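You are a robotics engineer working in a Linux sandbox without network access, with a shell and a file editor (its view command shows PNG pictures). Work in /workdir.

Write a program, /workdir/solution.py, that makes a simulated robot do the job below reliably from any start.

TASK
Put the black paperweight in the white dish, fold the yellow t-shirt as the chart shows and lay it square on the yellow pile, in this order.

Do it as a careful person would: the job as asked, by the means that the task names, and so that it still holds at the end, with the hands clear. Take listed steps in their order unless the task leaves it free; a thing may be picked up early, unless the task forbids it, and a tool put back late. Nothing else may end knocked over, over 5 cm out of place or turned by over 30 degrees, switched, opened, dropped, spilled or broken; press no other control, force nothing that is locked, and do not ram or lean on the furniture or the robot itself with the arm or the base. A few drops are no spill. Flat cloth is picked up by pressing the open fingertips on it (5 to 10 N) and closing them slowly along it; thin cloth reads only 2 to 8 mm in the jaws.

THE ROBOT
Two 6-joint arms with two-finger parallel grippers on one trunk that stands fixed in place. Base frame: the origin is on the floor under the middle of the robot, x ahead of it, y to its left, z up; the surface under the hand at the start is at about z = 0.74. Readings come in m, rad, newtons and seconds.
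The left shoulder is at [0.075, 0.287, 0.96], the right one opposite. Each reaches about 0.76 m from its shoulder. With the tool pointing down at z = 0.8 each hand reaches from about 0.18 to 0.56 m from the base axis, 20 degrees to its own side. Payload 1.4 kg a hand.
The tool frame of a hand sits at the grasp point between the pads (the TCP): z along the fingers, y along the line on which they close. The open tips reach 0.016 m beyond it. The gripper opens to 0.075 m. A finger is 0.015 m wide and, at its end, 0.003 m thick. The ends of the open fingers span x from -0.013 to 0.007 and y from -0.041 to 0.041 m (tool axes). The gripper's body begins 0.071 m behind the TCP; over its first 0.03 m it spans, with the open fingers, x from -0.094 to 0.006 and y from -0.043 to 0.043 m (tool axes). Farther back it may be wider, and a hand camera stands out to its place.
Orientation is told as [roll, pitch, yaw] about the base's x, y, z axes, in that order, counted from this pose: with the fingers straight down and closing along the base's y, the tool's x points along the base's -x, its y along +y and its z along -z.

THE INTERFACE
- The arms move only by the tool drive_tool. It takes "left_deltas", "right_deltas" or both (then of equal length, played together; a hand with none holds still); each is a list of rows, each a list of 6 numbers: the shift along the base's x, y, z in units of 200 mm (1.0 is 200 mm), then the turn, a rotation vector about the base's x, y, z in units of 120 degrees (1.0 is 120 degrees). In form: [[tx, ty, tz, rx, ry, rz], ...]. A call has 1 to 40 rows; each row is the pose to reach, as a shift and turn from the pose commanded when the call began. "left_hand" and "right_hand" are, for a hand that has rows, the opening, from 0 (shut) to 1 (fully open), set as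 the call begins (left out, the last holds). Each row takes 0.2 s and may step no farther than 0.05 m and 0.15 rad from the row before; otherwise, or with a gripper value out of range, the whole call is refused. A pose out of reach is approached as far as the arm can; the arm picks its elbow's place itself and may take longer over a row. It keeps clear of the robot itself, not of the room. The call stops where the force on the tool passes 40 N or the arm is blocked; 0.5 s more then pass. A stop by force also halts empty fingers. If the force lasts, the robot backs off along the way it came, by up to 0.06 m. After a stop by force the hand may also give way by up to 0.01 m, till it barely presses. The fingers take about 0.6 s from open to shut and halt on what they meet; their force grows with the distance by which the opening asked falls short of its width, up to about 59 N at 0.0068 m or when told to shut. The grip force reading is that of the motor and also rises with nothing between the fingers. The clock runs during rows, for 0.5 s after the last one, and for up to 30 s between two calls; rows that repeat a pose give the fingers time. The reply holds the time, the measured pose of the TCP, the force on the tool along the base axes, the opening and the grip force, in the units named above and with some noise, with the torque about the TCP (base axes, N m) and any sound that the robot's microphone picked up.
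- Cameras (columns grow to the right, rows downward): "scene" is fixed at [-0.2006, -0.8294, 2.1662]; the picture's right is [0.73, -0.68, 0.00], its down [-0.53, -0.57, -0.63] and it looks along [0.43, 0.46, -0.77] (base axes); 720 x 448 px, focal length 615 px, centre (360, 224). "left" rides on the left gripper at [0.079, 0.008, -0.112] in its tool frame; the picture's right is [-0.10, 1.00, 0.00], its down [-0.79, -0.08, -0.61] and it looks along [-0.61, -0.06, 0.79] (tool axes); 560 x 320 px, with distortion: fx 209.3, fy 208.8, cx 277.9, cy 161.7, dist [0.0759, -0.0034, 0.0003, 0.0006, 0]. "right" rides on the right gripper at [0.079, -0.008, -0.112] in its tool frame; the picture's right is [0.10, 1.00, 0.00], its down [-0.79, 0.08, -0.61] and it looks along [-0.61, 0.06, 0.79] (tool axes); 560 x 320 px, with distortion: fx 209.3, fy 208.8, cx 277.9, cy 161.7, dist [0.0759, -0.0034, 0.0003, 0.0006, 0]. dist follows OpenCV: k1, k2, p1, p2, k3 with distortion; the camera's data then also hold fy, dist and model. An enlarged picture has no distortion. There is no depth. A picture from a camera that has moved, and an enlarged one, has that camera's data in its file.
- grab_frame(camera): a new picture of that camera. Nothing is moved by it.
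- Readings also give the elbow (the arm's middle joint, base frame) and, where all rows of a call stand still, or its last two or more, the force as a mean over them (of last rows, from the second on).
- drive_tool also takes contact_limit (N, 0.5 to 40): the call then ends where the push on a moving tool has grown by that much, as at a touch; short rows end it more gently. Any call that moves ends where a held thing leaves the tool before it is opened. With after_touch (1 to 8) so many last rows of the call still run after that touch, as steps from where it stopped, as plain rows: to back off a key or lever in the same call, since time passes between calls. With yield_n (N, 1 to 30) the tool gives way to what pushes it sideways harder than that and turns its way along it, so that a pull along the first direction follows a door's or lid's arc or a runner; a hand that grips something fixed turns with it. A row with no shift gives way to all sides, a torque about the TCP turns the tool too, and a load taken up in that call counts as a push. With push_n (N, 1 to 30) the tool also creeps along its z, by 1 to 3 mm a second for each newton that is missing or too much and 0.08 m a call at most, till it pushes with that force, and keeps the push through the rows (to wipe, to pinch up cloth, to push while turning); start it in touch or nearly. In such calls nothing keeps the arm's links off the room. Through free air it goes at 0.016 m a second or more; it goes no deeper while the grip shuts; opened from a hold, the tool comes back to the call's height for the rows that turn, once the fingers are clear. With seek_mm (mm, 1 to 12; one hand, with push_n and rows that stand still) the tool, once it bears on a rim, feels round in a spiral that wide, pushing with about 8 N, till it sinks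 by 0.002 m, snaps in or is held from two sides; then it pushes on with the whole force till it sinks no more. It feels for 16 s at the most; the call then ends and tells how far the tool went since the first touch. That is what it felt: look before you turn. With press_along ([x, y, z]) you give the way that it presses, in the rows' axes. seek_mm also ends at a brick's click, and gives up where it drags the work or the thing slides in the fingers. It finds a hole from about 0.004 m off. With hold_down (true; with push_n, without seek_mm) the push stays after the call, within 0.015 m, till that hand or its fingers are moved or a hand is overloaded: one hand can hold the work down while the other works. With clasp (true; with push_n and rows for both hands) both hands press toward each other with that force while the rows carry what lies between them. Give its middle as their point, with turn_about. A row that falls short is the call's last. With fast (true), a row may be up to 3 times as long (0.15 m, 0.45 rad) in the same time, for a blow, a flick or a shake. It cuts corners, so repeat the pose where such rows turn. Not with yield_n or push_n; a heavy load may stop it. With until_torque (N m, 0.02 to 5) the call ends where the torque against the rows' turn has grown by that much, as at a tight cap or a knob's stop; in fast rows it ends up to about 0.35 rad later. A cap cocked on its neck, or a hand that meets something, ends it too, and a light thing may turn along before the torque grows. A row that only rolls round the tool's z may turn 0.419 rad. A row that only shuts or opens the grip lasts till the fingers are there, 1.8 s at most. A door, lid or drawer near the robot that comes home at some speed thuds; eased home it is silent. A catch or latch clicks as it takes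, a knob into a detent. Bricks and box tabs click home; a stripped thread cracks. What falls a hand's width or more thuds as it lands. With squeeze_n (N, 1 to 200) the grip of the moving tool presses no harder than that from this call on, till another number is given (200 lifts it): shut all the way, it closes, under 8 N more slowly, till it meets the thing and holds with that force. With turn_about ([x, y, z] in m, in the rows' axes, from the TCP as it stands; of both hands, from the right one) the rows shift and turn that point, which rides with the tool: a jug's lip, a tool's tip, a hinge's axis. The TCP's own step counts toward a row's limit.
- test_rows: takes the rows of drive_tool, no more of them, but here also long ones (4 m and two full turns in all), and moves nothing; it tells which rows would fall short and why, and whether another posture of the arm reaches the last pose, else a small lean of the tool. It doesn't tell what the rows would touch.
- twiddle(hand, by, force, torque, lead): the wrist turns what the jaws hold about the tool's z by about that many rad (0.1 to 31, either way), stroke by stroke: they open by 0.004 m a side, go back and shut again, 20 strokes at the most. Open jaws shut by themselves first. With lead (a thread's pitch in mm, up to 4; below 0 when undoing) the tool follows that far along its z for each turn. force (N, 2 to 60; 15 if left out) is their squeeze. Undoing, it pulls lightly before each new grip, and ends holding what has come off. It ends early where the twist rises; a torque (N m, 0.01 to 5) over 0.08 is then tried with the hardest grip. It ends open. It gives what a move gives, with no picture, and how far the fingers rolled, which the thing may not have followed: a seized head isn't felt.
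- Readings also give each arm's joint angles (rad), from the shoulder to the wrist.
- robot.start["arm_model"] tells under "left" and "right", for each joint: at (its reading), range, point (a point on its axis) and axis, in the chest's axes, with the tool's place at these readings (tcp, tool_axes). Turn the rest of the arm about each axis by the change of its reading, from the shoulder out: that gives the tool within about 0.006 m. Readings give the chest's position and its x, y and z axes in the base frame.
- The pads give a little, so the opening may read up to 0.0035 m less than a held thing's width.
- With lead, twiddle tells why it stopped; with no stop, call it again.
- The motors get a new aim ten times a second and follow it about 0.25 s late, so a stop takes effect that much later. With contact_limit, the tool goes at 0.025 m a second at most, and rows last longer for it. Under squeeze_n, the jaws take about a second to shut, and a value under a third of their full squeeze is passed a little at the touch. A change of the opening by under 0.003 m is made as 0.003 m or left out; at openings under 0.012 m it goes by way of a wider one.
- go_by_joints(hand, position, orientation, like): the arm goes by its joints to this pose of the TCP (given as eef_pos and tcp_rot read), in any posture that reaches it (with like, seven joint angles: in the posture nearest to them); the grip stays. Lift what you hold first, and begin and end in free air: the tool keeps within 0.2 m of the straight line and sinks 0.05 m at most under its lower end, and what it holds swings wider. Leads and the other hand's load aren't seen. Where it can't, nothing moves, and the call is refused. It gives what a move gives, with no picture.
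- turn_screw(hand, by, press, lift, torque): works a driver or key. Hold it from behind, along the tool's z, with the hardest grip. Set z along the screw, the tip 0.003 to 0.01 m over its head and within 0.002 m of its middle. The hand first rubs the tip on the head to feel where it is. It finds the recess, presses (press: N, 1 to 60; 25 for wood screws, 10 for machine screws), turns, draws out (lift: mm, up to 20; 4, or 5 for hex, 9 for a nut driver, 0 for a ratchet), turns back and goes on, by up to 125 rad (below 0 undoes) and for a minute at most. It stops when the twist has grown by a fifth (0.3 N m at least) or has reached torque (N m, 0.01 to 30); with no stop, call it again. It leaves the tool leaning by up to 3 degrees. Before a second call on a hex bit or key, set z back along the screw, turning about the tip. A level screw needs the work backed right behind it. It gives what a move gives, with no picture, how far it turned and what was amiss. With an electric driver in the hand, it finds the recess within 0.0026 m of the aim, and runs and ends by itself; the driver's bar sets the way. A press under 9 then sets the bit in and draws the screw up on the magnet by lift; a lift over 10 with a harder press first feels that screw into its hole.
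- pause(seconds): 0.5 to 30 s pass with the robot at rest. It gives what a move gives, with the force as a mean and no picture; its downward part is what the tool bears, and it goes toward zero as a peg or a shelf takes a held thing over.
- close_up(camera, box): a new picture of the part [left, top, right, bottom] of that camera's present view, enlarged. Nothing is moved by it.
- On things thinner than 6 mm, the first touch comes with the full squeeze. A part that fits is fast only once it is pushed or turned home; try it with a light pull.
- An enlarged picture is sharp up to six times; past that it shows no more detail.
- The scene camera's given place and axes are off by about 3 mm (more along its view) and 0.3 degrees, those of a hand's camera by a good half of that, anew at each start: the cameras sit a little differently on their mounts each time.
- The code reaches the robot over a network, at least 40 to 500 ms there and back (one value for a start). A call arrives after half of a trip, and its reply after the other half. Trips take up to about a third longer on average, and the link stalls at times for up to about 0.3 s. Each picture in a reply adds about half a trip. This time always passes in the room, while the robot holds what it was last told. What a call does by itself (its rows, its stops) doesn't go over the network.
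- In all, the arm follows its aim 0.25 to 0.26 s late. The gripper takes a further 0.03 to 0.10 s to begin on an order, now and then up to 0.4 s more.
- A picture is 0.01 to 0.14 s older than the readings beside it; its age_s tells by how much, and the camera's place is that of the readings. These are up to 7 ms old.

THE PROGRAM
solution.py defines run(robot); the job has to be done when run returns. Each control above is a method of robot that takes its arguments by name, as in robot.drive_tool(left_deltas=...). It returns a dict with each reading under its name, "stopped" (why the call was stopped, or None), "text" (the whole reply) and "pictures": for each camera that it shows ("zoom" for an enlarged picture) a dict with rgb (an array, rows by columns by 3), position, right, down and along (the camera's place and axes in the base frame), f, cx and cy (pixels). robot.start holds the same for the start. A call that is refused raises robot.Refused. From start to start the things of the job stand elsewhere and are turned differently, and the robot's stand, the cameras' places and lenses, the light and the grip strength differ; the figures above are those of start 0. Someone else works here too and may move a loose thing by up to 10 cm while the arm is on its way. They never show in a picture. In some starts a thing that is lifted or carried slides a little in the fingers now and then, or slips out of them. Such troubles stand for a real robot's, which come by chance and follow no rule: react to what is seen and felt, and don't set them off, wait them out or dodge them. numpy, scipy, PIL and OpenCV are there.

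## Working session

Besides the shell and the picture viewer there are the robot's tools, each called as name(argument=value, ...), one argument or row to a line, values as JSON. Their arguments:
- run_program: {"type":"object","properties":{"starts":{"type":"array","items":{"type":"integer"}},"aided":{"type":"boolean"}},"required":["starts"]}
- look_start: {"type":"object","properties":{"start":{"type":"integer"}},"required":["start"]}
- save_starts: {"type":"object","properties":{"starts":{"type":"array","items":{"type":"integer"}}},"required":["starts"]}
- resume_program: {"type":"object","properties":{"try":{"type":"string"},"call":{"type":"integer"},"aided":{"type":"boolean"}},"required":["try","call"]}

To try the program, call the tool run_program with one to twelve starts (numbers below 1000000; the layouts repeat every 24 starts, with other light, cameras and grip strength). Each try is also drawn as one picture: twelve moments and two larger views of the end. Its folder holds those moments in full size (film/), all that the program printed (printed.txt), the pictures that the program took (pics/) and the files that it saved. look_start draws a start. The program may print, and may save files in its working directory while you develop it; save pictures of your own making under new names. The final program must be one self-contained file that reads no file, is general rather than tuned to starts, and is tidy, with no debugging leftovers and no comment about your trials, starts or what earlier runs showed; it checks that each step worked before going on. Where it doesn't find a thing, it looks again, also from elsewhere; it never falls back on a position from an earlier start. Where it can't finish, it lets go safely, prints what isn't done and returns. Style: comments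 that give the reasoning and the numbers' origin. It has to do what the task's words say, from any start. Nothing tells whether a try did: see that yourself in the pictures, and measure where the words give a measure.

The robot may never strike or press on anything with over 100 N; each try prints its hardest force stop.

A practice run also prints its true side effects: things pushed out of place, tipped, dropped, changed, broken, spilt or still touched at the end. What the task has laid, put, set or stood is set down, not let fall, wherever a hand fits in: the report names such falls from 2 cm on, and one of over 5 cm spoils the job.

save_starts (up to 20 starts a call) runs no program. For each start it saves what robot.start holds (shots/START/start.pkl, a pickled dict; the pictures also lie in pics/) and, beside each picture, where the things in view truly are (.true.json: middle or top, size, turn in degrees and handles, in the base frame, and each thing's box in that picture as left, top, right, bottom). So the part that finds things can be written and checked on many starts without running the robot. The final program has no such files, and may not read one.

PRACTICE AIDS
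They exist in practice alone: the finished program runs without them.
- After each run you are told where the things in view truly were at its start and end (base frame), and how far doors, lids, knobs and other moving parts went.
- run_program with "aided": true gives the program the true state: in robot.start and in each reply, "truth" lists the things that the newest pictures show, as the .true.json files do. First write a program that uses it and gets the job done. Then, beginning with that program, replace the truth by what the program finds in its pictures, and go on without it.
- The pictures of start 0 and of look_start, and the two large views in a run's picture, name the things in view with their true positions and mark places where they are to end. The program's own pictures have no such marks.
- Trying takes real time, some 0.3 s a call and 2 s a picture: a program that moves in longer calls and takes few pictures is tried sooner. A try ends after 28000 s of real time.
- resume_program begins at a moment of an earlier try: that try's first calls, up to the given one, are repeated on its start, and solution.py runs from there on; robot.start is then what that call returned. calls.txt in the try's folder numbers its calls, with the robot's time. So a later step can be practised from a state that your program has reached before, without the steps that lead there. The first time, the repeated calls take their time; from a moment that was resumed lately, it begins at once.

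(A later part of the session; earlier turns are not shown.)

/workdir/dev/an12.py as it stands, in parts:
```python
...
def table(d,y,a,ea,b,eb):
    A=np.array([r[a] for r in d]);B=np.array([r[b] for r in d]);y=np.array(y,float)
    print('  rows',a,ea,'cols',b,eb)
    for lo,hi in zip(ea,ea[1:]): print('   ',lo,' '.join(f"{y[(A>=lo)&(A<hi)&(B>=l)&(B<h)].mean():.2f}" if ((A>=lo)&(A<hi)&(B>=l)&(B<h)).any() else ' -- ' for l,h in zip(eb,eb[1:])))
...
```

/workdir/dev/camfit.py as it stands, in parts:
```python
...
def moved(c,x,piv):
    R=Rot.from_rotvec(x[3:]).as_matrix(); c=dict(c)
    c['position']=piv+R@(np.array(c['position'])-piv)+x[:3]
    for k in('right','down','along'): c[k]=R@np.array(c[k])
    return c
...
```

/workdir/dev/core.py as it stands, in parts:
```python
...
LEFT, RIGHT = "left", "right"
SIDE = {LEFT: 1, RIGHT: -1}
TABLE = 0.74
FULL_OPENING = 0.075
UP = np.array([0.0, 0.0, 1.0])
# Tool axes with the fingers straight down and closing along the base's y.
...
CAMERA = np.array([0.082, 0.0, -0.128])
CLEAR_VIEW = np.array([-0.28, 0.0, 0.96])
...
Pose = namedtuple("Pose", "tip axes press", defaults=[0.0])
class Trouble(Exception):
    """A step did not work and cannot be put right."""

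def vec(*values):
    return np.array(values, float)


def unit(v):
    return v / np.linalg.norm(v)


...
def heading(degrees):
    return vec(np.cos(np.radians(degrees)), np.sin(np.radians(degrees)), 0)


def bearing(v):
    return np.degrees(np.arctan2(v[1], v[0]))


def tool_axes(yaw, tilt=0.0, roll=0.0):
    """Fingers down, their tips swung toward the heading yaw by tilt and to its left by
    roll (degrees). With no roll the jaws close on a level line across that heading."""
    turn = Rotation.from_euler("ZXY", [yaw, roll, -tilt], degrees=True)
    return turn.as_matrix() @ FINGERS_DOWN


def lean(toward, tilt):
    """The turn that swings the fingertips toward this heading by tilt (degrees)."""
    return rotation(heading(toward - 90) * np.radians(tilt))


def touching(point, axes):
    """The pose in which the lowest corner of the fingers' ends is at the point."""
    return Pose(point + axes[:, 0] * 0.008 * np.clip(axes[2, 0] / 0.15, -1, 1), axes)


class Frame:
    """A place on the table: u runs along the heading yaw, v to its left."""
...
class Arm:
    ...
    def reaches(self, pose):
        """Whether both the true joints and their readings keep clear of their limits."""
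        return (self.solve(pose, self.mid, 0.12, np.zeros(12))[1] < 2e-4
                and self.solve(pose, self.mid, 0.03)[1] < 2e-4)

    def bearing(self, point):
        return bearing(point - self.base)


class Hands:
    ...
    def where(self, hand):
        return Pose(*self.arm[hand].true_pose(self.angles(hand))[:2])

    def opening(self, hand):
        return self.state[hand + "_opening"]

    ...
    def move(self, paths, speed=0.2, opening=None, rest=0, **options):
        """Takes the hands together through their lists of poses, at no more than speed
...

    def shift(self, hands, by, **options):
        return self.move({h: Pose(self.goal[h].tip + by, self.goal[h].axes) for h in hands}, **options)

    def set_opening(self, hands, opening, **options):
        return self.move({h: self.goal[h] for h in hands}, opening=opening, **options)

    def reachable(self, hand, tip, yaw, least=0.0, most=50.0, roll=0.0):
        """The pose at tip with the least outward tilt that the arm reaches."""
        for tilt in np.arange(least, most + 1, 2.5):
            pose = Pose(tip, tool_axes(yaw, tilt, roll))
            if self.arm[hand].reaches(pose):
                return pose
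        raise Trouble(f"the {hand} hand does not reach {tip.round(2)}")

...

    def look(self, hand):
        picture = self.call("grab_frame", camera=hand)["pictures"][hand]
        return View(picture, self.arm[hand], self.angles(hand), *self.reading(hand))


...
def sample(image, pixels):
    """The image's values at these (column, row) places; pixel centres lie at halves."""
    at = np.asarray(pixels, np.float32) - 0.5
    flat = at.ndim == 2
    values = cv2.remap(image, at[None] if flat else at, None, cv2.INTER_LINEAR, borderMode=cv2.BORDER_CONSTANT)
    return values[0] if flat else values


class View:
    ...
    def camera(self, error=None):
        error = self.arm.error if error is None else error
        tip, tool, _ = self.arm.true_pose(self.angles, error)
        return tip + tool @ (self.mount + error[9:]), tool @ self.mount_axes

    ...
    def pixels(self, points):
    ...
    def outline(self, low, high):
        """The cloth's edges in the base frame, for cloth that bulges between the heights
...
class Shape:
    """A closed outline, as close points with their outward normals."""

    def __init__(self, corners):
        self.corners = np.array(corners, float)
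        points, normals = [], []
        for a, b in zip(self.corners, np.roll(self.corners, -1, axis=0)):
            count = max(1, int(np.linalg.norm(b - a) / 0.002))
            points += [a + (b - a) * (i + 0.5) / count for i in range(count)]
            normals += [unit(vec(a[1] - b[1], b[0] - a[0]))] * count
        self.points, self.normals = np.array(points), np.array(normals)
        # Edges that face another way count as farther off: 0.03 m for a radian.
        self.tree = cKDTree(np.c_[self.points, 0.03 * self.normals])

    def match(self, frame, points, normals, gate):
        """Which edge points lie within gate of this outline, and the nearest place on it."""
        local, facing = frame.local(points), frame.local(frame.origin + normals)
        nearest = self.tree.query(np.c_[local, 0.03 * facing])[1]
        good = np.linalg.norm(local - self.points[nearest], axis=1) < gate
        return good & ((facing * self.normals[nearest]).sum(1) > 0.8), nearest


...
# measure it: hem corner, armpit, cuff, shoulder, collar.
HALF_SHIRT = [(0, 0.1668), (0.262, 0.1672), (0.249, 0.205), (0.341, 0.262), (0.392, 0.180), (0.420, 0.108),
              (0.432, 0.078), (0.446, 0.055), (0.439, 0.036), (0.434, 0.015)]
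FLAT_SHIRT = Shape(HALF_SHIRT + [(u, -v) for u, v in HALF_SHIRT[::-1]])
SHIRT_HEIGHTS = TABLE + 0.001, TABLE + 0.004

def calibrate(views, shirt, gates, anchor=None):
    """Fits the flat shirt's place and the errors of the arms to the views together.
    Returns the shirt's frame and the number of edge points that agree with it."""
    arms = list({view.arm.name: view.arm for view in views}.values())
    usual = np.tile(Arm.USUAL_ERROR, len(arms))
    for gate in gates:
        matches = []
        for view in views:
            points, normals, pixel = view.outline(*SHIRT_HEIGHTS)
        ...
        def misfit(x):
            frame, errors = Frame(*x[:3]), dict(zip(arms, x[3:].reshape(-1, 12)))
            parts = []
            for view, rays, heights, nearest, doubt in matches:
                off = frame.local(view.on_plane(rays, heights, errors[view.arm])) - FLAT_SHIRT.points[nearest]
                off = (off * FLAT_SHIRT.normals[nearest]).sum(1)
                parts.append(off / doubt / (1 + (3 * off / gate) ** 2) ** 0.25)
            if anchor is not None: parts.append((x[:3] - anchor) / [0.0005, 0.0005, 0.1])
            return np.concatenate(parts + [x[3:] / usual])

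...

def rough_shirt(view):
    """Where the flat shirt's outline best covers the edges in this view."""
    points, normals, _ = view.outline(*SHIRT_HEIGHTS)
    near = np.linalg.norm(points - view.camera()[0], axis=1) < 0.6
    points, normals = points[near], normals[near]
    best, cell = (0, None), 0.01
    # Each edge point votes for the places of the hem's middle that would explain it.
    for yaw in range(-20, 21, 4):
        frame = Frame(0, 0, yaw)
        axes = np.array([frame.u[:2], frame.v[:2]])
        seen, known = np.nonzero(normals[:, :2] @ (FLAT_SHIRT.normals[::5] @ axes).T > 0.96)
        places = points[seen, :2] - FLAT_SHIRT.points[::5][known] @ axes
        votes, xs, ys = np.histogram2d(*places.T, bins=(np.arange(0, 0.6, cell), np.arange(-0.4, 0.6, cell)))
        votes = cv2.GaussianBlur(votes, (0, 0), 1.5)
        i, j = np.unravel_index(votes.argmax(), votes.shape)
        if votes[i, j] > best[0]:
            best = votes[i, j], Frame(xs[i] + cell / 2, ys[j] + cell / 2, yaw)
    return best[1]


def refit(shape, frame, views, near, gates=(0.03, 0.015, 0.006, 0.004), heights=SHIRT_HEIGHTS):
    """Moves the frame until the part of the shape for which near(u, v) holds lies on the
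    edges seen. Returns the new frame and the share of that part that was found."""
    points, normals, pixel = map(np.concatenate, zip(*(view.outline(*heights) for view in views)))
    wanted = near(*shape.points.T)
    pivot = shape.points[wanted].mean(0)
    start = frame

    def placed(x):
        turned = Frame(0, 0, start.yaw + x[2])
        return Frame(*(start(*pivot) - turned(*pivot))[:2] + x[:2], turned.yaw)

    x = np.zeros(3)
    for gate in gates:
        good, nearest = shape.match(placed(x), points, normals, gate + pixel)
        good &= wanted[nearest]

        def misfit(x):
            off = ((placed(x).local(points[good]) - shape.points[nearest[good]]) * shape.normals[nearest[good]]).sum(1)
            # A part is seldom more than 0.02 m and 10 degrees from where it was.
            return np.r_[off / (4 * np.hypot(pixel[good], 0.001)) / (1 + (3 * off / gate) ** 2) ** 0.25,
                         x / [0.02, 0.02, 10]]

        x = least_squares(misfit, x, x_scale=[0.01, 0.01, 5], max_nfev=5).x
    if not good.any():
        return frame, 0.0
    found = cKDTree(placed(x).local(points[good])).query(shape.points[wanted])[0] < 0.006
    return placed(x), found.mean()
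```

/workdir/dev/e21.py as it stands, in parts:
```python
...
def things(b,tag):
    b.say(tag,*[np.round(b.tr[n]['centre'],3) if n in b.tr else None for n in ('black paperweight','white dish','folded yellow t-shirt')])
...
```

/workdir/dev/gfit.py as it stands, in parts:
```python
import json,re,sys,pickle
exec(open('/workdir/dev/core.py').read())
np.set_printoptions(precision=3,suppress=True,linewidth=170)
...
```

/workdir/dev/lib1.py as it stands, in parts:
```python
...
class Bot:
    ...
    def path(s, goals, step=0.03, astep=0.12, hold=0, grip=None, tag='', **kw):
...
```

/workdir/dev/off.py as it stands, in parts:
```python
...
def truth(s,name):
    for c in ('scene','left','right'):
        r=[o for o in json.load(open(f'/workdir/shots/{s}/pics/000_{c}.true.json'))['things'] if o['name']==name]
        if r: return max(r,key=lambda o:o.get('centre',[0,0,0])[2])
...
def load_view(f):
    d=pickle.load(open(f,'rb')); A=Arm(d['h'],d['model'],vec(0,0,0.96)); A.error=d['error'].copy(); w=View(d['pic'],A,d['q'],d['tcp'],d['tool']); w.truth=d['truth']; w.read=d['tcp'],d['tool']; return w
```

```bash
cd /workdir; cat > dev/see.py <<'E'


def rough_place(shape, view, heights, yaws, middle, reach):
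    """Where, within reach of middle, the shape best covers the cloth's edges in this view."""
    points, normals, _ = view.outline(*heights)
    best, cell = (0, None), 0.01
    bins = [np.arange(m - reach, m + reach, cell) for m in middle]
    # Each edge point votes for the places of the shape that would explain it.
    for yaw in yaws:
        axes = np.array([heading(yaw)[:2], heading(yaw + 90)[:2]])
        seen, known = np.nonzero(normals[:, :2] @ (shape.normals[::5] @ axes).T > 0.96)
        votes, xs, ys = np.histogram2d(*(points[seen, :2] - shape.points[::5][known] @ axes).T, bins=bins)
        votes = cv2.GaussianBlur(votes, (0, 0), 1.5)
        i, j = np.unravel_index(votes.argmax(), votes.shape)
        if votes[i, j] > best[0]:
            best = votes[i, j], Frame(xs[i] + cell / 2, ys[j] + cell / 2, yaw)
    return best[1]


def plan_view(view, middle, reach, z, cell):
    """The picture as seen from straight above at the height z, rows along x and columns
    along y, and the place of each of its cells."""
    steps = np.arange(-reach, reach, cell)
    places = np.dstack(np.meshgrid(middle[0] + steps, middle[1] + steps, [z], indexing="ij"))
    return sample(view.rgb, view.pixels(places)), places


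def find_dish(view, middle, reach):
    """The middle of the dish, found by its rim: a bright line on all four sides."""
    cell = 0.002
    image, places = plan_view(view, middle, reach + 0.07, TABLE + DISH_SIZE[2], cell)
    whiteness = np.log(image.min(2) + 5)
    x, y = np.meshgrid(*[cell * np.arange(-38, 39)] * 2, indexing="ij")
    best = (0, None)
    for yaw in np.radians(np.arange(0, 180, 6)):
        local, contrasts = (x * np.cos(yaw) + y * np.sin(yaw), y * np.cos(yaw) - x * np.sin(yaw)), []
        for axis, sign in ((0, 1), (0, -1), (1, 1), (1, -1)):
            # The rim is 0.004 m wide; the wall below it may show for 0.007 m outside.
            beyond = sign * local[axis] - DISH_SIZE[axis] / 2
            for half in (1, -1):
                stretch = (half * local[1 - axis] > 0) & (half * local[1 - axis] < DISH_SIZE[1 - axis] / 2 - 0.01)
                rim, outside = (stretch * np.exp(-((beyond - at) / wide) ** 2) for at, wide in ((-0.002, 0.002), (0.008, 0.004)))
                contrasts.append(cv2.filter2D(whiteness, -1, rim / rim.sum() - outside / outside.sum()))
        # A finger may hide one of the eight stretches.
        score = np.sort(contrasts, axis=0)[1:4].mean(0) * (np.hypot(*(places[..., :2] - middle[:2]).transpose(2, 0, 1)) < reach)
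        at = np.unravel_index(score.argmax(), score.shape)
        if score[at] > best[0]:
            best = score[at], places[at] * [1, 1, 0] + TABLE * UP, np.degrees(yaw)
    return best


def find_weight(view, middle, reach, z):
    """The middle of the paperweight, if it stands with its middle at the height z."""
    cell = 0.002
    image, places = plan_view(view, middle, reach + 0.04, z, cell)
    bright = image.max(2)
    around = cv2.morphologyEx(bright, cv2.MORPH_CLOSE, np.ones((41, 41)))
    dark = ((bright < 0.42 * around) | (bright == 0)).astype(np.uint8)
    found = []
    for contour in cv2.findContours(cv2.morphologyEx(dark, cv2.MORPH_CLOSE, np.ones((3, 3))), cv2.RETR_EXTERNAL, cv2.CHAIN_APPROX_NONE)[0]:
        hull = cv2.convexHull(contour)
        (column, row), sides, _ = cv2.minAreaRect(hull)
        short, long = cell * (np.sort(sides) + 1)
        if 0.03 < short < 0.06 and long < 0.085:
            found.append((places[0, 0] + cell * vec(row, column, 0), short, long, cv2.contourArea(contour) / cv2.contourArea(hull)))
    return found
E
cat > /tmp/t6.py <<'E'
import sys; sys.path.insert(0,'/workdir/dev')
from off import *
DISH_SIZE=(0.1,0.09,0.016)
exec(open('/workdir/dev/see.py').read())
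allp=[]
for s in (0,1,2,3,4,5,30,31,32,33):
    V=[load_view(f) for f in sorted(glob.glob(f'/workdir/runs/032_start{s}/*_right.pkl'))[4:]]
    out=[]; t=time.time()
    for i,m,r in ((0,vec(0.58,-0.28),0.2),(1,None,0.1),(4,None,0.05),(5,None,0.1)):
        D=np.array(V[i].truth['white dish']['centre']); sc,p,y=find_dish(V[i],D if m is None else m,r); out.append(f'{sc:.2f} {((p-D)[:2]*1e3).round().astype(int)}')
    print(s,'dish',*out,round(time.time()-t,1),sep=' | '); out=[]
    for i,m,r in ((0,vec(0.44,-0.28),0.25),(2,None,0.1),(5,None,0.1),(6,None,0.25)):
        W=np.array(V[i].truth['black paperweight']['centre']); out.append(' '.join(f'{((p-W)[:2]*1e3).round().astype(int)} {a*1e3:.0f}x{b*1e3:.0f} {c:.2f}' for p,a,b,c in find_weight(V[i],W if m is None else m,r,W[2])))
    print('   w',*out,sep=' | ')
    P=V[6].truth['folded yellow t-shirt']; Q=Frame(*P['centre'][:2],P['yaw']+90); p,n,_=V[6].outline(0.75,0.772); L=Q.local(p); N=Q.local(Q.origin+n)
    md=lambda k,a:np.median(L[k,a])*1e3 if k.any() else np.nan
    print('   pile',np.round([md((abs(L[:,0]-u)<0.015)&(sg*N[:,1]>0.8)&(abs(sg*L[:,1]-0.09)<0.015),1) for sg in (1,-1) for u in (-0.08,0,0.07)]+[md((abs(L[:,1]-v)<0.006)&(sg*N[:,0]>0.6)&(abs(sg*L[:,0]-0.105)<0.02),0) for sg,v in ((-1,0.06),(-1,0),(-1,-0.06),(1,0.07),(1,0.05),(1,0),(1,-0.05),(1,-0.07))]))
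E
python3 /tmp/t6.py
```

```text
0 | dish | 0.34 [-2 -7] | 0.34 [-2 -6] | 0.27 [-4 -6] | 0.23 [ 0 -6] | 1.9
   w | [299 244] 32x36 0.88 [ 3 -7] 48x54 0.97 | [ 5 -1] 48x60 0.98 | [123  98] 32x70 0.93 [ 0 -5] 48x66 0.95 | [ 18 272] 34x42 0.93 [ 0 -6] 46x62 0.97
   pile [  81.   85.   86.  -92.  -94.   nan -106. -111. -110.   96.  106.   99.  109.   98.]
1 | dish | 0.29 [-1 -2] | 0.23 [-42  20] | 0.45 [-42  22] | 0.34 [-62  42] | 1.9
   w | [382 244] 32x38 0.94 [ 6 -4] 50x57 0.97 | [108 -51] 40x62 0.85 [ 3 -3] 48x52 0.97 | [5 0] 46x52 0.98 | [-1 -2] 46x56 0.74
   pile [  84.   88.   90.  -90.   nan   nan -109. -112. -110.   96.  107.   99.  110.   97.]
2 | dish | 0.30 [-4 -6] | 0.25 [4 0] | 0.39 [-38  14] | 0.37 [-58  34] | 1.9
   w | [384 263] 36x38 1.00 [ 4 -1] 50x57 0.96 | [115 -49] 41x84 0.80 [ 6 -2] 49x53 0.97 | [102 -64] 46x74 0.88 [12  2] 46x58 0.98 | [-1 -4] 46x60 0.98
   pile [  84.   87.   88.  -90.  -93.   nan   nan   nan -110.   96.  107.   99.  108.   97.]
3 | dish | 0.39 [-5 -6] | 0.34 [ 2 -4] | 0.29 [-2 -4] | 0.43 [-46  52] | 1.8
   w | [341 268] 36x38 0.98 [ 1 -7] 51x54 0.96 |  | [ 8 -1] 48x74 0.96 | [-3 -5] 47x64 0.98
   pile [  78.   83.   85.  -92.  -93.   nan -107. -110. -108.   92.  103.   96.  107.   95.]
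4 | dish | 0.21 [ 0 -7] | 0.21 [ 6 -6] | 0.18 [-48 -14] | 0.25 [-48  48] | 1.8
   w | [ 5 -7] 50x50 0.98 | [ 7 -4] 50x52 0.98 | [12 -5] 49x65 0.94 | [ 30 272] 34x42 0.94 [ 2 -4] 46x58 0.97
   pile [  78.   82.   85.  -94.   nan   nan -106. -109. -108.   94.  106.   98.  110.   99.]
5 | dish | 0.34 [-6 -7] | 0.34 [-6  0] | 0.35 [-22  10] | 0.30 [-36   8] | 1.8
   w | [312 249] 34x40 0.91 [-2 -1] 48x54 0.98 |  | [1 2] 49x66 0.97 | [ 0 -2] 46x63 0.98
   pile [  88.   92.   93.  -86.  -88.   nan -111. -115. -114.   96.  106.   96.  105.   93.]
30 | dish | 0.33 [-1 -4] | 0.24 [-2 -2] | 0.26 [-14 -26] | 0.26 [-50  66] | 1.9
   w | [346 256] 36x40 0.96 [ 3 -5] 50x56 0.97 | [112 -59] 32x54 0.92 [ 4 -2] 50x58 0.97 | [103 121] 34x79 0.92 [4 1] 48x58 0.98 | [-1 -3] 46x62 0.98
   pile [  83.   87.   89.  -91.  -92.   nan -110. -112. -110.   95.  107.   98.  109.   97.]
31 | dish | 0.18 [218  87] | 0.26 [ 2 -2] | 0.26 [-32 -12] | 0.21 [ 4 -4] | 1.9
   w | [ 3 -1] 49x56 0.97 | [5 0] 50x52 0.98 | [ 7 -3] 48x56 0.98 | 
   pile [  86.   88.   90.  -89.  -91.   nan -108. -112. -111.   97.  109.   99.  108.   96.]
32 | dish | 0.27 [ 0 -3] | 0.28 [ 2 -4] | 0.06 [ 10 -30] | 0.34 [-36  66] | 1.9
   w | [ 4 -4] 48x54 0.97 [-154  -32] 32x53 0.78 [-229  174] 38x50 0.93 | [ 5 -3] 48x60 0.98 | [121 108] 32x67 0.90 [12 -1] 48x74 0.95 | [ 65 272] 32x34 0.96 [ 1 -2] 46x60 0.98
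   pile [  83.   86.   88.   nan   nan   nan -107. -111. -110.   97.  108.   99.  110.   98.]
33 | dish | 0.26 [-5 -4] | 0.25 [-2 -4] | 0.24 [-28 -30] | 0.22 [-2  0] | 1.9
   w | [348 309] 32x38 0.92 [ 1 -2] 50x52 0.97 [-48 144] 36x56 0.55 | [ 3 -2] 51x52 0.97 | [119 101] 39x83 0.89 [1 2] 46x56 0.98 | [-3 -4] 46x56 0.97
   pile [  83.   87.   89.  -89.  -91.   nan -110. -113. -112.   93.  105.   95.  106.   94.]
```

```bash
cd /workdir; python3 - <<'E'
s=open('dev/core.py').read()
s=s[:s.index("def rough_shirt(view):")]+s[s.index("def refit(shape"):]
s=s.replace("def calibrate(views, shirt, gates, anchor=None):","def calibrate(views, shirt, gates):").replace("            if anchor is not None: parts.append((x[:3] - anchor) / [0.0005, 0.0005, 0.1])\n","")
old=s[s.index("    def reachable(self, hand"):s.index("    def look(self, hand):")]
new='''    def first_reached(self, hand, poses):
        pose = next(filter(self.arm[hand].reaches, poses), None)
        if pose is None:
            raise OutOfReach(f"the {hand} hand does not reach where it has to go")
        return pose

    def level(self, hand, tip, yaw, least=0.0):
        """The pose at tip with level jaws and the least tilt that the arm reaches."""
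        return self.first_reached(hand, (Pose(tip, tool_axes(yaw, tilt)) for tilt in np.arange(least, 51, 2.5)))

    def leaning(self, hand, tip, axes):
        """The pose at tip with these axes, leant away from the shoulder as far as it takes."""
        away = self.arm[hand].bearing(tip)
        return self.first_reached(hand, (Pose(tip, lean(away, tilt) @ axes) for tilt in np.arange(0, 66, 2.5)))

    def look_at(self, hand, target, distance, yaw, tilt=0.0):
        """A view of the target from this distance, past the open fingers."""
        leant = (lean(self.arm[hand].bearing(target), more) @ tool_axes(yaw, tilt) for more in np.arange(0, 66, 2.5))
        pose = self.first_reached(hand, (Pose(target - axes @ (distance * CLEAR_VIEW + CAMERA), axes) for axes in leant))
        self.travel({hand: pose}, opening=FULL_OPENING, rest=2)
        return self.look(hand)

    def travel(self, goals, **options):
        """Takes empty hands to their goals, over all that lies on the table."""
        paths = {}
        for hand, goal in goals.items():
            start = self.goal[hand]
            paths[hand] = [raised(pose, max(0.0, CLEAR_HEIGHT - pose.tip[2])) for pose in (start, goal)] + [goal]
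        if self.move(paths, speed=0.25, **options):
            raise Trouble("an arm was stopped on its way")

    def park(self, hand):
        self.travel({hand: self.level(hand, vec(0.3, 0.36 * SIDE[hand], 0.93), 0)})

'''
s=s.replace(old,new)
s=s.replace('''def vec(*values):''','''class OutOfReach(Trouble):
    """No posture of the arm gives the pose."""


def vec(*values):''')
s=s.replace('''def touching(point, axes):
    """The pose in which the lowest corner of the fingers' ends is at the point."""
    return Pose(point + axes[:, 0] * 0.008 * np.clip(axes[2, 0] / 0.15, -1, 1), axes)
''','''def touching(pose):
    """The pose with the lowest corner of the fingers' ends where their middle was."""
    return Pose(pose.tip + pose.axes[:, 0] * 0.008 * np.clip(pose.axes[2, 0] / 0.15, -1, 1), pose.axes)


def raised(pose, height):
    return Pose(pose.tip + height * UP, pose.axes)
''')
s=s.replace('''FULL_OPENING = 0.075
''','''# Empty fingertips travel this high: 0.035 m over the paperweight on the pile.
CLEAR_HEIGHT = 0.84
FULL_OPENING = 0.075
''')
s=s.replace('''    def shift(self, hands, by, **options):
        return self.move({h: Pose(self.goal[h].tip + by, self.goal[h].axes) for h in hands}, **options)

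    def set_opening(self, hands, opening, **options):
        return self.move({h: self.goal[h] for h in hands}, opening=opening, **options)
''','''    def shift(self, hands, by, **options):
        return self.move({h: Pose(self.goal[h].tip + by, self.goal[h].axes) for h in hands}, **options)

    def come_down(self, goals, height, **options):
        """Stops this high over the goals and returns them, shifted by what the joints'
        friction has left the hands short: it does the same on the rest of the way."""
        stopped = self.move({h: raised(goal, height) for h, goal in goals.items()}, speed=0.1, **options)
        short = {h: self.goal[h].tip - self.where(h).tip for h in goals}
        if stopped or max(map(np.linalg.norm, short.values())) > 0.02:
            return None
        return {h: Pose(goal.tip + short[h] * [1, 1, 0], goal.axes) for h, goal in goals.items()}
''')
s=s.replace('''HALF_SHIRT = [(0, 0.1668)''','''HALF_SHIRT = [(0, 0.1668)''').replace('''FLAT_SHIRT = Shape(HALF_SHIRT + [(u, -v) for u, v in HALF_SHIRT[::-1]])''','''FLAT_SHIRT = Shape(HALF_SHIRT)''')
s=s.replace('''    """A closed outline, as close points with their outward normals."""

    def __init__(self, corners):
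        self.corners = np.array(corners, float)''','''    """A symmetric outline, as close points with their outward normals."""

    def __init__(self, left_half):
        self.corners = np.array(left_half + [(u, -v) for u, v in left_half[::-1]], float)''')
open('dev/core.py','w').write(s)
E
cat > dev/see.py <<'E'


def rough_place(shape, view, heights, yaws, middle, reach):
    """Where, within reach of middle, the shape best covers the cloth's edges in this view."""
    points, normals, _ = view.outline(*heights)
    near = np.linalg.norm(points - view.camera()[0], axis=1) < 0.65
    points, normals = points[near], normals[near]
    best, cell = (-1, None), 0.01
    bins = [np.arange(m - reach, m + reach, cell) for m in middle[:2]]
    # Each edge point votes for the places of the shape that would explain it.
    for yaw in yaws:
        axes = np.array([heading(yaw)[:2], heading(yaw + 90)[:2]])
        seen, known = np.nonzero(normals[:, :2] @ (shape.normals[::5] @ axes).T > 0.96)
        votes, xs, ys = np.histogram2d(*(points[seen, :2] - shape.points[::5][known] @ axes).T, bins=bins)
        votes = cv2.GaussianBlur(votes, (0, 0), 1.5)
        i, j = np.unravel_index(votes.argmax(), votes.shape)
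        if votes[i, j] > best[0]:
            best = votes[i, j], Frame(xs[i] + cell / 2, ys[j] + cell / 2, yaw)
    return best[1]


def everywhere(u, v):
    return np.isfinite(u)


class Edges:
    """The cloth's edges in some views, to be measured along straight stretches."""

    def __init__(self, views, heights):
        self.points, self.normals, _ = map(np.concatenate, zip(*(view.outline(*heights) for view in views)))

    def beyond(self, frame, u, v, facing, length=0.04, gate=0.04):
        """How far beyond (u, v) the edge lies that faces this way (degrees from u), or nan."""
        out, along = heading(facing)[:2], heading(facing + 90)[:2]
        local = frame.local(self.points) - (u, v)
        near = (np.abs(local @ along) < length / 2) & (np.abs(local @ out) < gate)
        near &= frame.local(frame.origin + self.normals) @ out > 0.7
        return np.median(local[near] @ out) if near.sum() > 2 else np.nan


# A shirt of the pile, from its middle, as the cameras measure it; the collar points along u.
PILE = Shape([(-0.112, 0.02), (-0.109, 0.06), (-0.103, 0.08), (-0.08, 0.086), (0, 0.089), (0.075, 0.09),
              (0.088, 0.086), (0.096, 0.07), (0.108, 0.052), (0.102, 0.033), (0.098, 0.012)])
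PILE_TOP = TABLE + 0.042
PILE_HEIGHTS = TABLE + 0.01, TABLE + 0.032
DISH_SIZE = 0.1, 0.09
DISH_FLOOR, DISH_RIM = TABLE + 0.004, TABLE + 0.016
WEIGHT_WIDTH, WEIGHT_HEIGHT = 0.046, 0.024


def find_pile(view, middle, reach):
    pile = rough_place(PILE, view, PILE_HEIGHTS, range(-30, 31, 5), middle, reach)
    pile, share = refit(PILE, pile, [view], everywhere, (0.02, 0.01, 0.006), PILE_HEIGHTS)
    dbg('pile',pile.origin[:2],round(pile.yaw,1),round(share,2))  #D
    return pile if share > 0.5 else None


def plan_view(view, middle, reach, z, cell):
    """The picture as seen from straight above at the height z, with rows along x and
    columns along y, and the place of each of its cells."""
    steps = np.arange(-reach, reach, cell)
    places = np.dstack(np.meshgrid(middle[0] + steps, middle[1] + steps, [z], indexing="ij"))
    return sample(view.rgb, view.pixels(places)), places


def find_dish(view, middle, reach):
    """The middle of the dish's floor, found by the rim: a bright line on four sides."""
    cell = 0.002
    image, places = plan_view(view, middle, reach + 0.07, DISH_RIM, cell)
    white = np.log(image.min(2) + 5)
    # What is left when all that is narrower than 0.018 m is taken away, is no rim.
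    lines = np.minimum(cv2.morphologyEx(white, cv2.MORPH_TOPHAT, np.ones((9, 9))), 0.15)
    x, y = np.meshgrid(*[cell * np.arange(-40, 41)] * 2, indexing="ij")
    within = np.linalg.norm(places[..., :2] - middle[:2], axis=2) < reach
    best = (0, None)
    for yaw in np.radians(np.arange(0, 180, 6)):
        local, sides = (x * np.cos(yaw) + y * np.sin(yaw), y * np.cos(yaw) - x * np.sin(yaw)), []
        for axis, sign in ((0, 1), (0, -1), (1, 1), (1, -1)):
            beyond = sign * local[axis] - DISH_SIZE[axis] / 2
            stretch = np.abs(local[1 - axis]) < DISH_SIZE[1 - axis] / 2 - 0.008
            rim, outside = (stretch * np.exp(-((beyond - at) / wide) ** 2)
                            for at, wide in ((-0.002, 0.002), (0.008, 0.004)))
            sides.append(cv2.filter2D(lines, -1, rim / rim.sum() - outside / outside.sum()))
        # The weaker sides count most: other things give one or two good lines, too.
        score = np.tensordot([0.35, 0.35, 0.2, 0.1], np.sort(sides, axis=0), 1) * within
        at = np.unravel_index(score.argmax(), score.shape)
        if score[at] > best[0]:
            best = score[at], vec(*places[at][:2], DISH_FLOOR)
    dbg('dish',best[1],round(best[0],3))  #D
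    return best[1] if best[0] > DISH_SCORE else None


DISH_SCORE = 0.0


def find_weight(view, middle, reach, floor):
    """The middle of the paperweight's foot, if it stands at the height floor."""
    cell = 0.002
    image, places = plan_view(view, middle, reach + 0.04, floor + WEIGHT_HEIGHT / 2, cell)
    bright = image.max(2)
    # It is about a quarter as bright as all that it can stand on.
    dark = bright <= 0.42 * cv2.morphologyEx(bright, cv2.MORPH_CLOSE, np.ones((41, 41)))
    dark = cv2.morphologyEx(dark.astype(np.uint8), cv2.MORPH_CLOSE, np.ones((3, 3)))
    best = (0.012, None)
    for contour in cv2.findContours(dark, cv2.RETR_EXTERNAL, cv2.CHAIN_APPROX_SIMPLE)[0]:
        hull = cv2.convexHull(contour)
        (column, row), sides, _ = cv2.minAreaRect(hull)
        centre = places[0, 0] + cell * vec(row, column, 0)
        # Seen aslant it is longer by its height, and its nearer top looks larger.
        sight = centre - view.camera()[0]
        long = WEIGHT_WIDTH + WEIGHT_HEIGHT * np.linalg.norm(sight[:2] / sight[2])
        misfit = np.abs(cell * np.sort(sides) - (WEIGHT_WIDTH, long)) @ (1, 0.5)
        if misfit < best[0] and cv2.contourArea(contour) > 0.7 * cv2.contourArea(hull):
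            best = misfit, vec(*(centre - 0.003 * unit(sight))[:2], floor)
    dbg('weight',best[1],round(best[0],4))  #D
    return best[1]
E
cat > /tmp/t6.py <<'E'
import sys; sys.path.insert(0,'/workdir/dev')
from off import *
last=[0]
def dbg(*a): last[0]=a[-1]
exec(open('/workdir/dev/see.py').read())
er=lambda p,T:'None' if p is None else f'{last[0]} {((p-T)[:2]*1e3).round().astype(int)}'
for s in (0,1,2,3,4,5,30,31,32,33):
    V=[load_view(f) for f in sorted(glob.glob(f'/workdir/runs/032_start{s}/*_right.pkl'))[4:]]
    out=[]; t=time.time()
    for i,m,r in ((0,vec(0.58,-0.28),0.2),(1,None,0.12),(4,None,0.12),(5,None,0.12)):
        D=np.array(V[i].truth['white dish']['centre']); out.append(er(find_dish(V[i],D if m is None else m,r),D))
    out.append('neg'); find_dish(V[1],D+vec(0.17,0,0),0.12); out.append(last[0]); find_dish(V[0],vec(0.3,-0.2),0.12); out.append(last[0])
    print(s,'dish',*out,sep=' | '); out=[]
    for i,m,r in ((0,vec(0.44,-0.28),0.25),(2,None,0.1),(5,None,0.1),(6,None,0.25)):
        W=np.array(V[i].truth['black paperweight']['centre']); out.append(er(find_weight(V[i],W if m is None else m,r,W[2]-0.012),W))
    P=V[6].truth['folded yellow t-shirt']
    for i in (0,6):
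        Q=find_pile(V[i],vec(0.38,-0.28),0.15); out.append('P '+er(Q and Q.origin,np.array(P['centre']))+(f" {Q.yaw-P['yaw']-90:.1f}" if Q else ''))
    print('   w',*out,sep=' | ')
E
python3 /tmp/t6.py
```

```text
0 | dish | 0.09 [-2 -7] | 0.098 [-2 -6] | 0.066 [-2 -6] | 0.117 [ 0 -6] | neg | 0.037 | 0.073
   w | 0.0018 [ 3 -8] | 0.0027 [ 3 -1] | 0.0002 [-2 -5] | 0.0026 [-2 -6] | P 0.98 [ 1 -4] -1.5 | P 0.88 [ 1 -5] 0.3
1 | dish | 0.078 [-1 -4] | 0.07 [ 0 -2] | 0.037 [ 0 -2] | 0.069 [ 2 -2] | neg | 0.035 | 0.068
   w | 0.003 [ 6 -6] | 0.0021 [ 2 -3] | 0.0052 [4 0] | 0.0062 [-3 -3] | P 0.79 [ 5 -2] -0.2 | P 0.85 [ 0 -2] 1.6
2 | dish | 0.095 [-6 -6] | 0.1 [2 0] | 0.057 [-14  -8] | 0.115 [8 0] | neg | 0.044 | 0.063
   w | 0.0025 [ 4 -2] | 0.0034 [ 5 -2] | 0.0028 [100 -64] | 0.0045 [-3 -5] | P 0.8 [2 0] -0.8 | P 0.79 [ 0 -3] 0.9
3 | dish | 0.062 [-5 -6] | 0.108 [ 0 -4] | 0.064 [ 0 -4] | 0.11 [ 0 -2] | neg | 0.038 | 0.055
   w | 0.0045 [ 1 -8] | None | 0.0023 [ 6 -2] | 0.0031 [-4 -6] | P 1.0 [ 1 -4] 0.4 | P 0.89 [-1 -5] 1.0
4 | dish | 0.048 [ 0 -7] | 0.093 [ 4 -6] | 0.059 [-8 -4] | 0.115 [ 6 -6] | neg | 0.029 | 0.068
   w | 0.0045 [ 5 -8] | 0.0052 [ 6 -4] | 0.0016 [11 -5] | 0.0041 [ 0 -4] | P 0.91 [ 3 -6] 0.9 | P 0.84 [ 1 -7] 1.4
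5 | dish | 0.073 [-268  -63] | 0.109 [-6  0] | 0.074 [-6  2] | 0.099 [-4  2] | neg | 0.04 | 0.074
   w | 0.0018 [-2 -2] | None | 0.0022 [-1  1] | 0.0038 [-1 -3] | P 0.97 [-4  0] -1.8 | P 0.9 [-3  1] 0.6
30 | dish | 0.106 [-1 -4] | 0.105 [-2 -2] | 0.064 [-14  -4] | 0.096 [2 0] | neg | 0.038 | 0.07
   w | 0.0027 [ 3 -6] | 0.0035 [ 3 -2] | 0.0025 [2 1] | 0.0029 [-2 -4] | P 0.99 [ 3 -3] 0.3 | P 0.88 [-1 -3] 1.5
31 | dish | 0.038 [240  95] | 0.104 [ 2 -2] | 0.068 [ 2 -2] | 0.112 [ 4 -4] | neg | 0.032 | 0.063
   w | 0.0013 [ 4 -2] | 0.0045 [4 0] | 0.0016 [ 6 -3] | None | P 0.9 [2 0] -0.7 | P 0.88 [ 0 -2] 0.5
32 | dish | 0.108 [-2 -5] | 0.113 [ 2 -4] | 0.056 [-2 -2] | 0.109 [ 2 -2] | neg | 0.039 | 0.036
   w | 0.0008 [ 4 -5] | 0.0023 [ 3 -3] | 0.0027 [10 -1] | 0.0039 [-1 -2] | P 1.0 [ 1 -3] -0.5 | P 0.75 [ 1 -3] 0.2
33 | dish | 0.068 [-5 -4] | 0.081 [-2 -4] | 0.071 [-2  0] | 0.113 [-2  0] | neg | 0.035 | 0.069
   w | 0.003 [ 1 -3] | 0.0054 [ 2 -2] | 0.004 [0 2] | 0.0047 [-4 -4] | P 0.72 [-1 -2] 0.8 | P 0.9 [-2 -2] 0.7
```

```bash
cd /workdir; python3 - <<'E'
s=open('dev/see.py').read()
s=s.replace('''    within = np.linalg.norm(places[..., :2] - middle[:2], axis=2) < reach
''','''    coloured = cv2.blur(np.float32(image.min(2) < 0.65 * image.max(2)), (35, 35))
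    within = (np.linalg.norm(places[..., :2] - middle[:2], axis=2) < reach) & (coloured < 0.15)
''')
s=s.replace('''    return best[1] if best[0] > DISH_SCORE else None


DISH_SCORE = 0.0
''','''    # The dish scores about 0.1, half hidden 0.06; the chart's lines of text up to 0.04.
    return best[1] if best[0] > 0.047 else None
''')
s=s.replace("plan_view(view, middle, reach + 0.04, floor","plan_view(view, middle, reach + 0.05, floor")
s=s.replace('''        if misfit < best[0] and cv2.contourArea(contour) > 0.7 * cv2.contourArea(hull):''','''        whole = hull.min() > 0 and hull.max() < len(dark) - 1
        if misfit < best[0] and whole and cv2.contourArea(contour) > 0.7 * cv2.contourArea(hull):''')
open('dev/see.py','w').write(s)
E
python3 /tmp/t6.py | cut -c1-150 | sed 's/| P.*//'
cat > dev/job1.py <<'E'


# ---------------------------------------------------------------------------- first look

def survey(hands):
    """Finds the flat shirt, and learns from it where hands and cameras truly are."""
    for y in (0.24, 0.14, 0.32):
        hands.travel({LEFT: hands.level(LEFT, vec(0.38, y, 0.94), -75),
                      RIGHT: hands.level(RIGHT, vec(0.36, y - 0.38, 0.94), 80)}, opening=FULL_OPENING, rest=2)
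        views = [hands.look(hand) for hand in SIDE]
        shirt = rough_place(FLAT_SHIRT, views[0], SHIRT_HEIGHTS, range(-20, 21, 4), (0.3, 0.1), 0.3)
        shirt, counts = calibrate(views, shirt, (0.06, 0.04, 0.02, 0.01))
        if min(counts) > 60:
            # Other heights, headings and tilts tell the joints' errors apart.
            for u, v, height, turn, tilt in (0.27, 0.19, 0.13, -40, 0), (0.12, 0.15, 0.16, 30, -5), (0.09, 0.16, 0.09, -40, -10):
                goals = {}
                for hand, side in SIDE.items():
                    tip = np.maximum(shirt(u, side * v, height), (0.27, -1, 0))
                    goals[hand] = hands.level(hand, tip, hands.arm[hand].bearing(tip) + side * turn, tilt)
                hands.travel(goals, rest=2)
                views += [hands.look(hand) for hand in SIDE]
                shirt, counts = calibrate(views, shirt, (0.025, 0.01, 0.005))
            hands.surveyed(shirt,counts)  #D
            if min(counts) > 60:
                return shirt
        for arm in hands.arm.values():
            arm.error = np.zeros(12)
    raise Trouble("the shirt was not found lying flat")


# ---------------------------------------------------------------------------- the paperweight

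# Places on the robot's right, and headings, from which to search that side of the table.
SEARCH = ((0.44, -0.3), 90), ((0.5, -0.38), 90), ((0.5, -0.2), 90), ((0.4, -0.3), 0), ((0.58, -0.28), 0)
RIGHT_SIDE = vec(0.48, -0.27)


def search(hands, find, what):
    for place, yaw in SEARCH:
        found = find(hands.look_at(RIGHT, vec(*place, DISH_RIM), 0.42, yaw))
        if found is not None:
            return found
    raise Trouble(f"the {what} was not found")


def locate_pile(hands, near=None):
    """The pile's frame, from over its middle: there the top shirt hides the lower one."""
    for _ in range(3):
        near = near or search(hands, lambda view: find_pile(view, vec(0.38, -0.28), 0.2), "pile")
        view = hands.look_at(RIGHT, near(0, -0.005, 0.035), 0.39, near.yaw + 90, -12)
        pile, near = find_pile(view, near.origin, 0.13), None
        if pile:
            return pile
    raise Trouble("the pile was not found")


def locate_dish(hands, near=None):
    """The dish, and the view from close by that shows it."""
    for _ in range(4):
        if near is None:
            near = search(hands, lambda view: find_dish(view, RIGHT_SIDE, 0.3), "dish")
        view = hands.look_at(RIGHT, near, 0.25, hands.arm[RIGHT].bearing(near))
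        dish = find_dish(view, near, 0.13)
        if dish is not None and np.linalg.norm(dish - near) < 0.03:
            return dish, view
        near = dish
    raise Trouble("the dish was not found")


def spot_weight(view, middle, reach, pile):
    """The paperweight on the pile, or else at the table's height."""
    weight = find_weight(view, middle, reach, PILE_TOP)
    if weight is not None and (np.abs(pile.local(weight)) < (0.11, 0.09)).all():
        return weight
    return find_weight(view, middle, reach, DISH_FLOOR)


def around_weight(foot, axes):
    """The pose with the pads around the paperweight and the tips 0.007 m over its foot."""
    return Pose(foot + 0.008 * axes[:, 2] * [1, 1, 0] + 0.007 * UP, axes)


def take_weight(hands, weight, pile, tilt):
    """Looks at the paperweight from close by till it stays put, and grips it."""
    arm = hands.arm[RIGHT]
    for _ in range(3):
        view = hands.look_at(RIGHT, weight, 0.2, arm.bearing(weight), tilt)
        weight, before = spot_weight(view, weight, 0.12, pile), weight
        if weight is None:
            return False
        if np.linalg.norm(weight - before) < 0.02:
            break
    grip = around_weight(weight, hands.level(RIGHT, weight, arm.bearing(weight), tilt).axes)
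    hands.move({RIGHT: raised(grip, 0.055)})
    grips = hands.come_down({RIGHT: grip}, 0.03)
    if grips and not hands.move(grips, speed=0.06):
        hands.move(grips, opening=0, squeeze_n=30, rest=2, tag='grip')  #T
        if holds_weight(hands):
            return True
    hands.move({RIGHT: hands.goal[RIGHT]}, opening=FULL_OPENING)
    return False


def holds_weight(hands):
    return abs(hands.opening(RIGHT) - WEIGHT_WIDTH) < 0.008


def carry_weight(hands, dish, tilt):
    """Carries the paperweight low to the dish and sets it down."""
    arm = hands.arm[RIGHT]
    # Its foot passes 0.015 m over the pile, so that it has not far to fall if it slips.
    height = PILE_TOP + 0.015 - DISH_FLOOR
    lift = max(0.015, DISH_FLOOR + height + 0.007 - hands.goal[RIGHT].tip[2])
    if hands.shift([RIGHT], lift * UP, speed=0.06):
        return
    for _ in range(3):
        put = around_weight(dish, tool_axes(arm.bearing(dish), tilt))
        if hands.move({RIGHT: raised(put, height)}, speed=0.12, rest=1, tag='carry') or not holds_weight(hands):  #T
            return
        # The dish may have been moved. The load hides part of it, so trust only a clear shift.
        seen = find_dish(hands.look(RIGHT), dish, 0.13)
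        if seen is None or np.linalg.norm(seen - dish) < 0.018:
            break
        dish = seen
    goals = hands.come_down({RIGHT: put}, 0.02)
    if goals:
        hands.move({RIGHT: goals[RIGHT]._replace(press=2)}, speed=0.04, rest=1, tag='put')  #T


def let_go_of_weight(hands):
    if holds_weight(hands):
        # Wider open, the fingers would push the dish.
        hands.move({RIGHT: hands.goal[RIGHT]}, opening=WEIGHT_WIDTH + 0.01)
    hands.shift([RIGHT], 0.05 * UP, speed=0.1)


def put_weight_in_dish(hands):
    """Returns the pile's frame, as last seen."""
    dish = pile = None
    for attempt in range(6):
        dish, view = locate_dish(hands, dish)
        weight = find_weight(view, dish, 0.06, DISH_FLOOR)
        # Farther from the middle it would be on the rim.
        if weight is not None and np.linalg.norm(weight - dish) < 0.022:
            return pile
        pile = locate_pile(hands, pile)
        if weight is None:
            weight = search(hands, lambda view: spot_weight(view, RIGHT_SIDE, 0.3, pile), "paperweight")
        # Gripped with the tilt that the dish's distance calls for, it arrives level.
        over_dish = hands.level(RIGHT, dish + 0.06 * UP + 0.005 * heading(hands.arm[RIGHT].bearing(dish)),
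                                hands.arm[RIGHT].bearing(dish), 5)
        tilt = np.degrees(np.arccos(-over_dish.axes[2, 2]))
        hands.things()  #D
        if take_weight(hands, weight, pile, tilt):
            carry_weight(hands, dish, tilt)
        let_go_of_weight(hands)
        hands.things()  #D
    raise Trouble("the paperweight is not in the dish")
E
```

```text
0 | dish | 0.09 [-2 -7] | 0.098 [-2 -6] | 0.066 [-2 -6] | 0.117 [ 0 -6] | neg | 0.037 | 0.073
   w | 0.0018 [ 3 -8] | 0.0027 [ 3 -1] | 0.0002 [-2 -5] | 0.0026 [-2 -6] 
1 | dish | 0.078 [-1 -4] | 0.07 [ 0 -2] | None | 0.069 [ 2 -2] | neg | 0.035 | 0.068
   w | 0.003 [ 6 -6] | 0.0021 [ 2 -3] | 0.0052 [4 0] | 0.0062 [-3 -3] 
2 | dish | 0.095 [-6 -6] | 0.1 [2 0] | 0.057 [-14  -8] | 0.115 [8 0] | neg | 0.044 | 0.059
   w | 0.0025 [ 4 -2] | 0.0034 [ 5 -2] | 0.0043 [11  2] | 0.0045 [-3 -5] 
3 | dish | 0.062 [-5 -6] | 0.108 [ 0 -4] | 0.064 [ 0 -4] | 0.11 [ 0 -2] | neg | 0.038 | 0.024
   w | 0.0045 [ 1 -8] | None | 0.0023 [ 6 -2] | 0.0031 [-4 -6] 
4 | dish | 0.048 [ 0 -7] | 0.093 [ 4 -6] | 0.059 [-8 -4] | 0.115 [ 6 -6] | neg | 0.029 | 0.064
   w | 0.0045 [ 5 -8] | 0.0052 [ 6 -4] | 0.0016 [11 -5] | 0.0041 [ 0 -4] 
5 | dish | 0.073 [-268  -63] | 0.109 [-6  0] | 0.074 [-6  2] | 0.099 [-4  2] | neg | 0.04 | 0.074
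   w | 0.0018 [-2 -2] | None | 0.0022 [-1  1] | 0.0038 [-1 -3] 
30 | dish | 0.106 [-1 -4] | 0.105 [-2 -2] | 0.064 [-14  -4] | 0.096 [2 0] | neg | 0.038 | 0.06
   w | 0.0027 [ 3 -6] | 0.0035 [ 3 -2] | 0.0025 [2 1] | 0.0029 [-2 -4] 
31 | dish | None | 0.104 [ 2 -2] | 0.068 [ 2 -2] | 0.112 [ 4 -4] | neg | 0.032 | 0.046
   w | 0.0013 [ 4 -2] | 0.0045 [4 0] | 0.0016 [ 6 -3] | None 
32 | dish | 0.108 [-2 -5] | 0.113 [ 2 -4] | 0.056 [-2 -2] | 0.109 [ 2 -2] | neg | 0.039 | 0.023
   w | 0.0008 [ 4 -5] | 0.0023 [ 3 -3] | 0.0027 [10 -1] | 0.0039 [-1 -2] 
33 | dish | 0.068 [-5 -4] | 0.081 [-2 -4] | 0.071 [-2  0] | 0.113 [-2  0] | neg | 0.035 | 0.018
   w | 0.003 [ 1 -3] | 0.0054 [ 2 -2] | 0.004 [0 2] | 0.0047 [-4 -4] 
```

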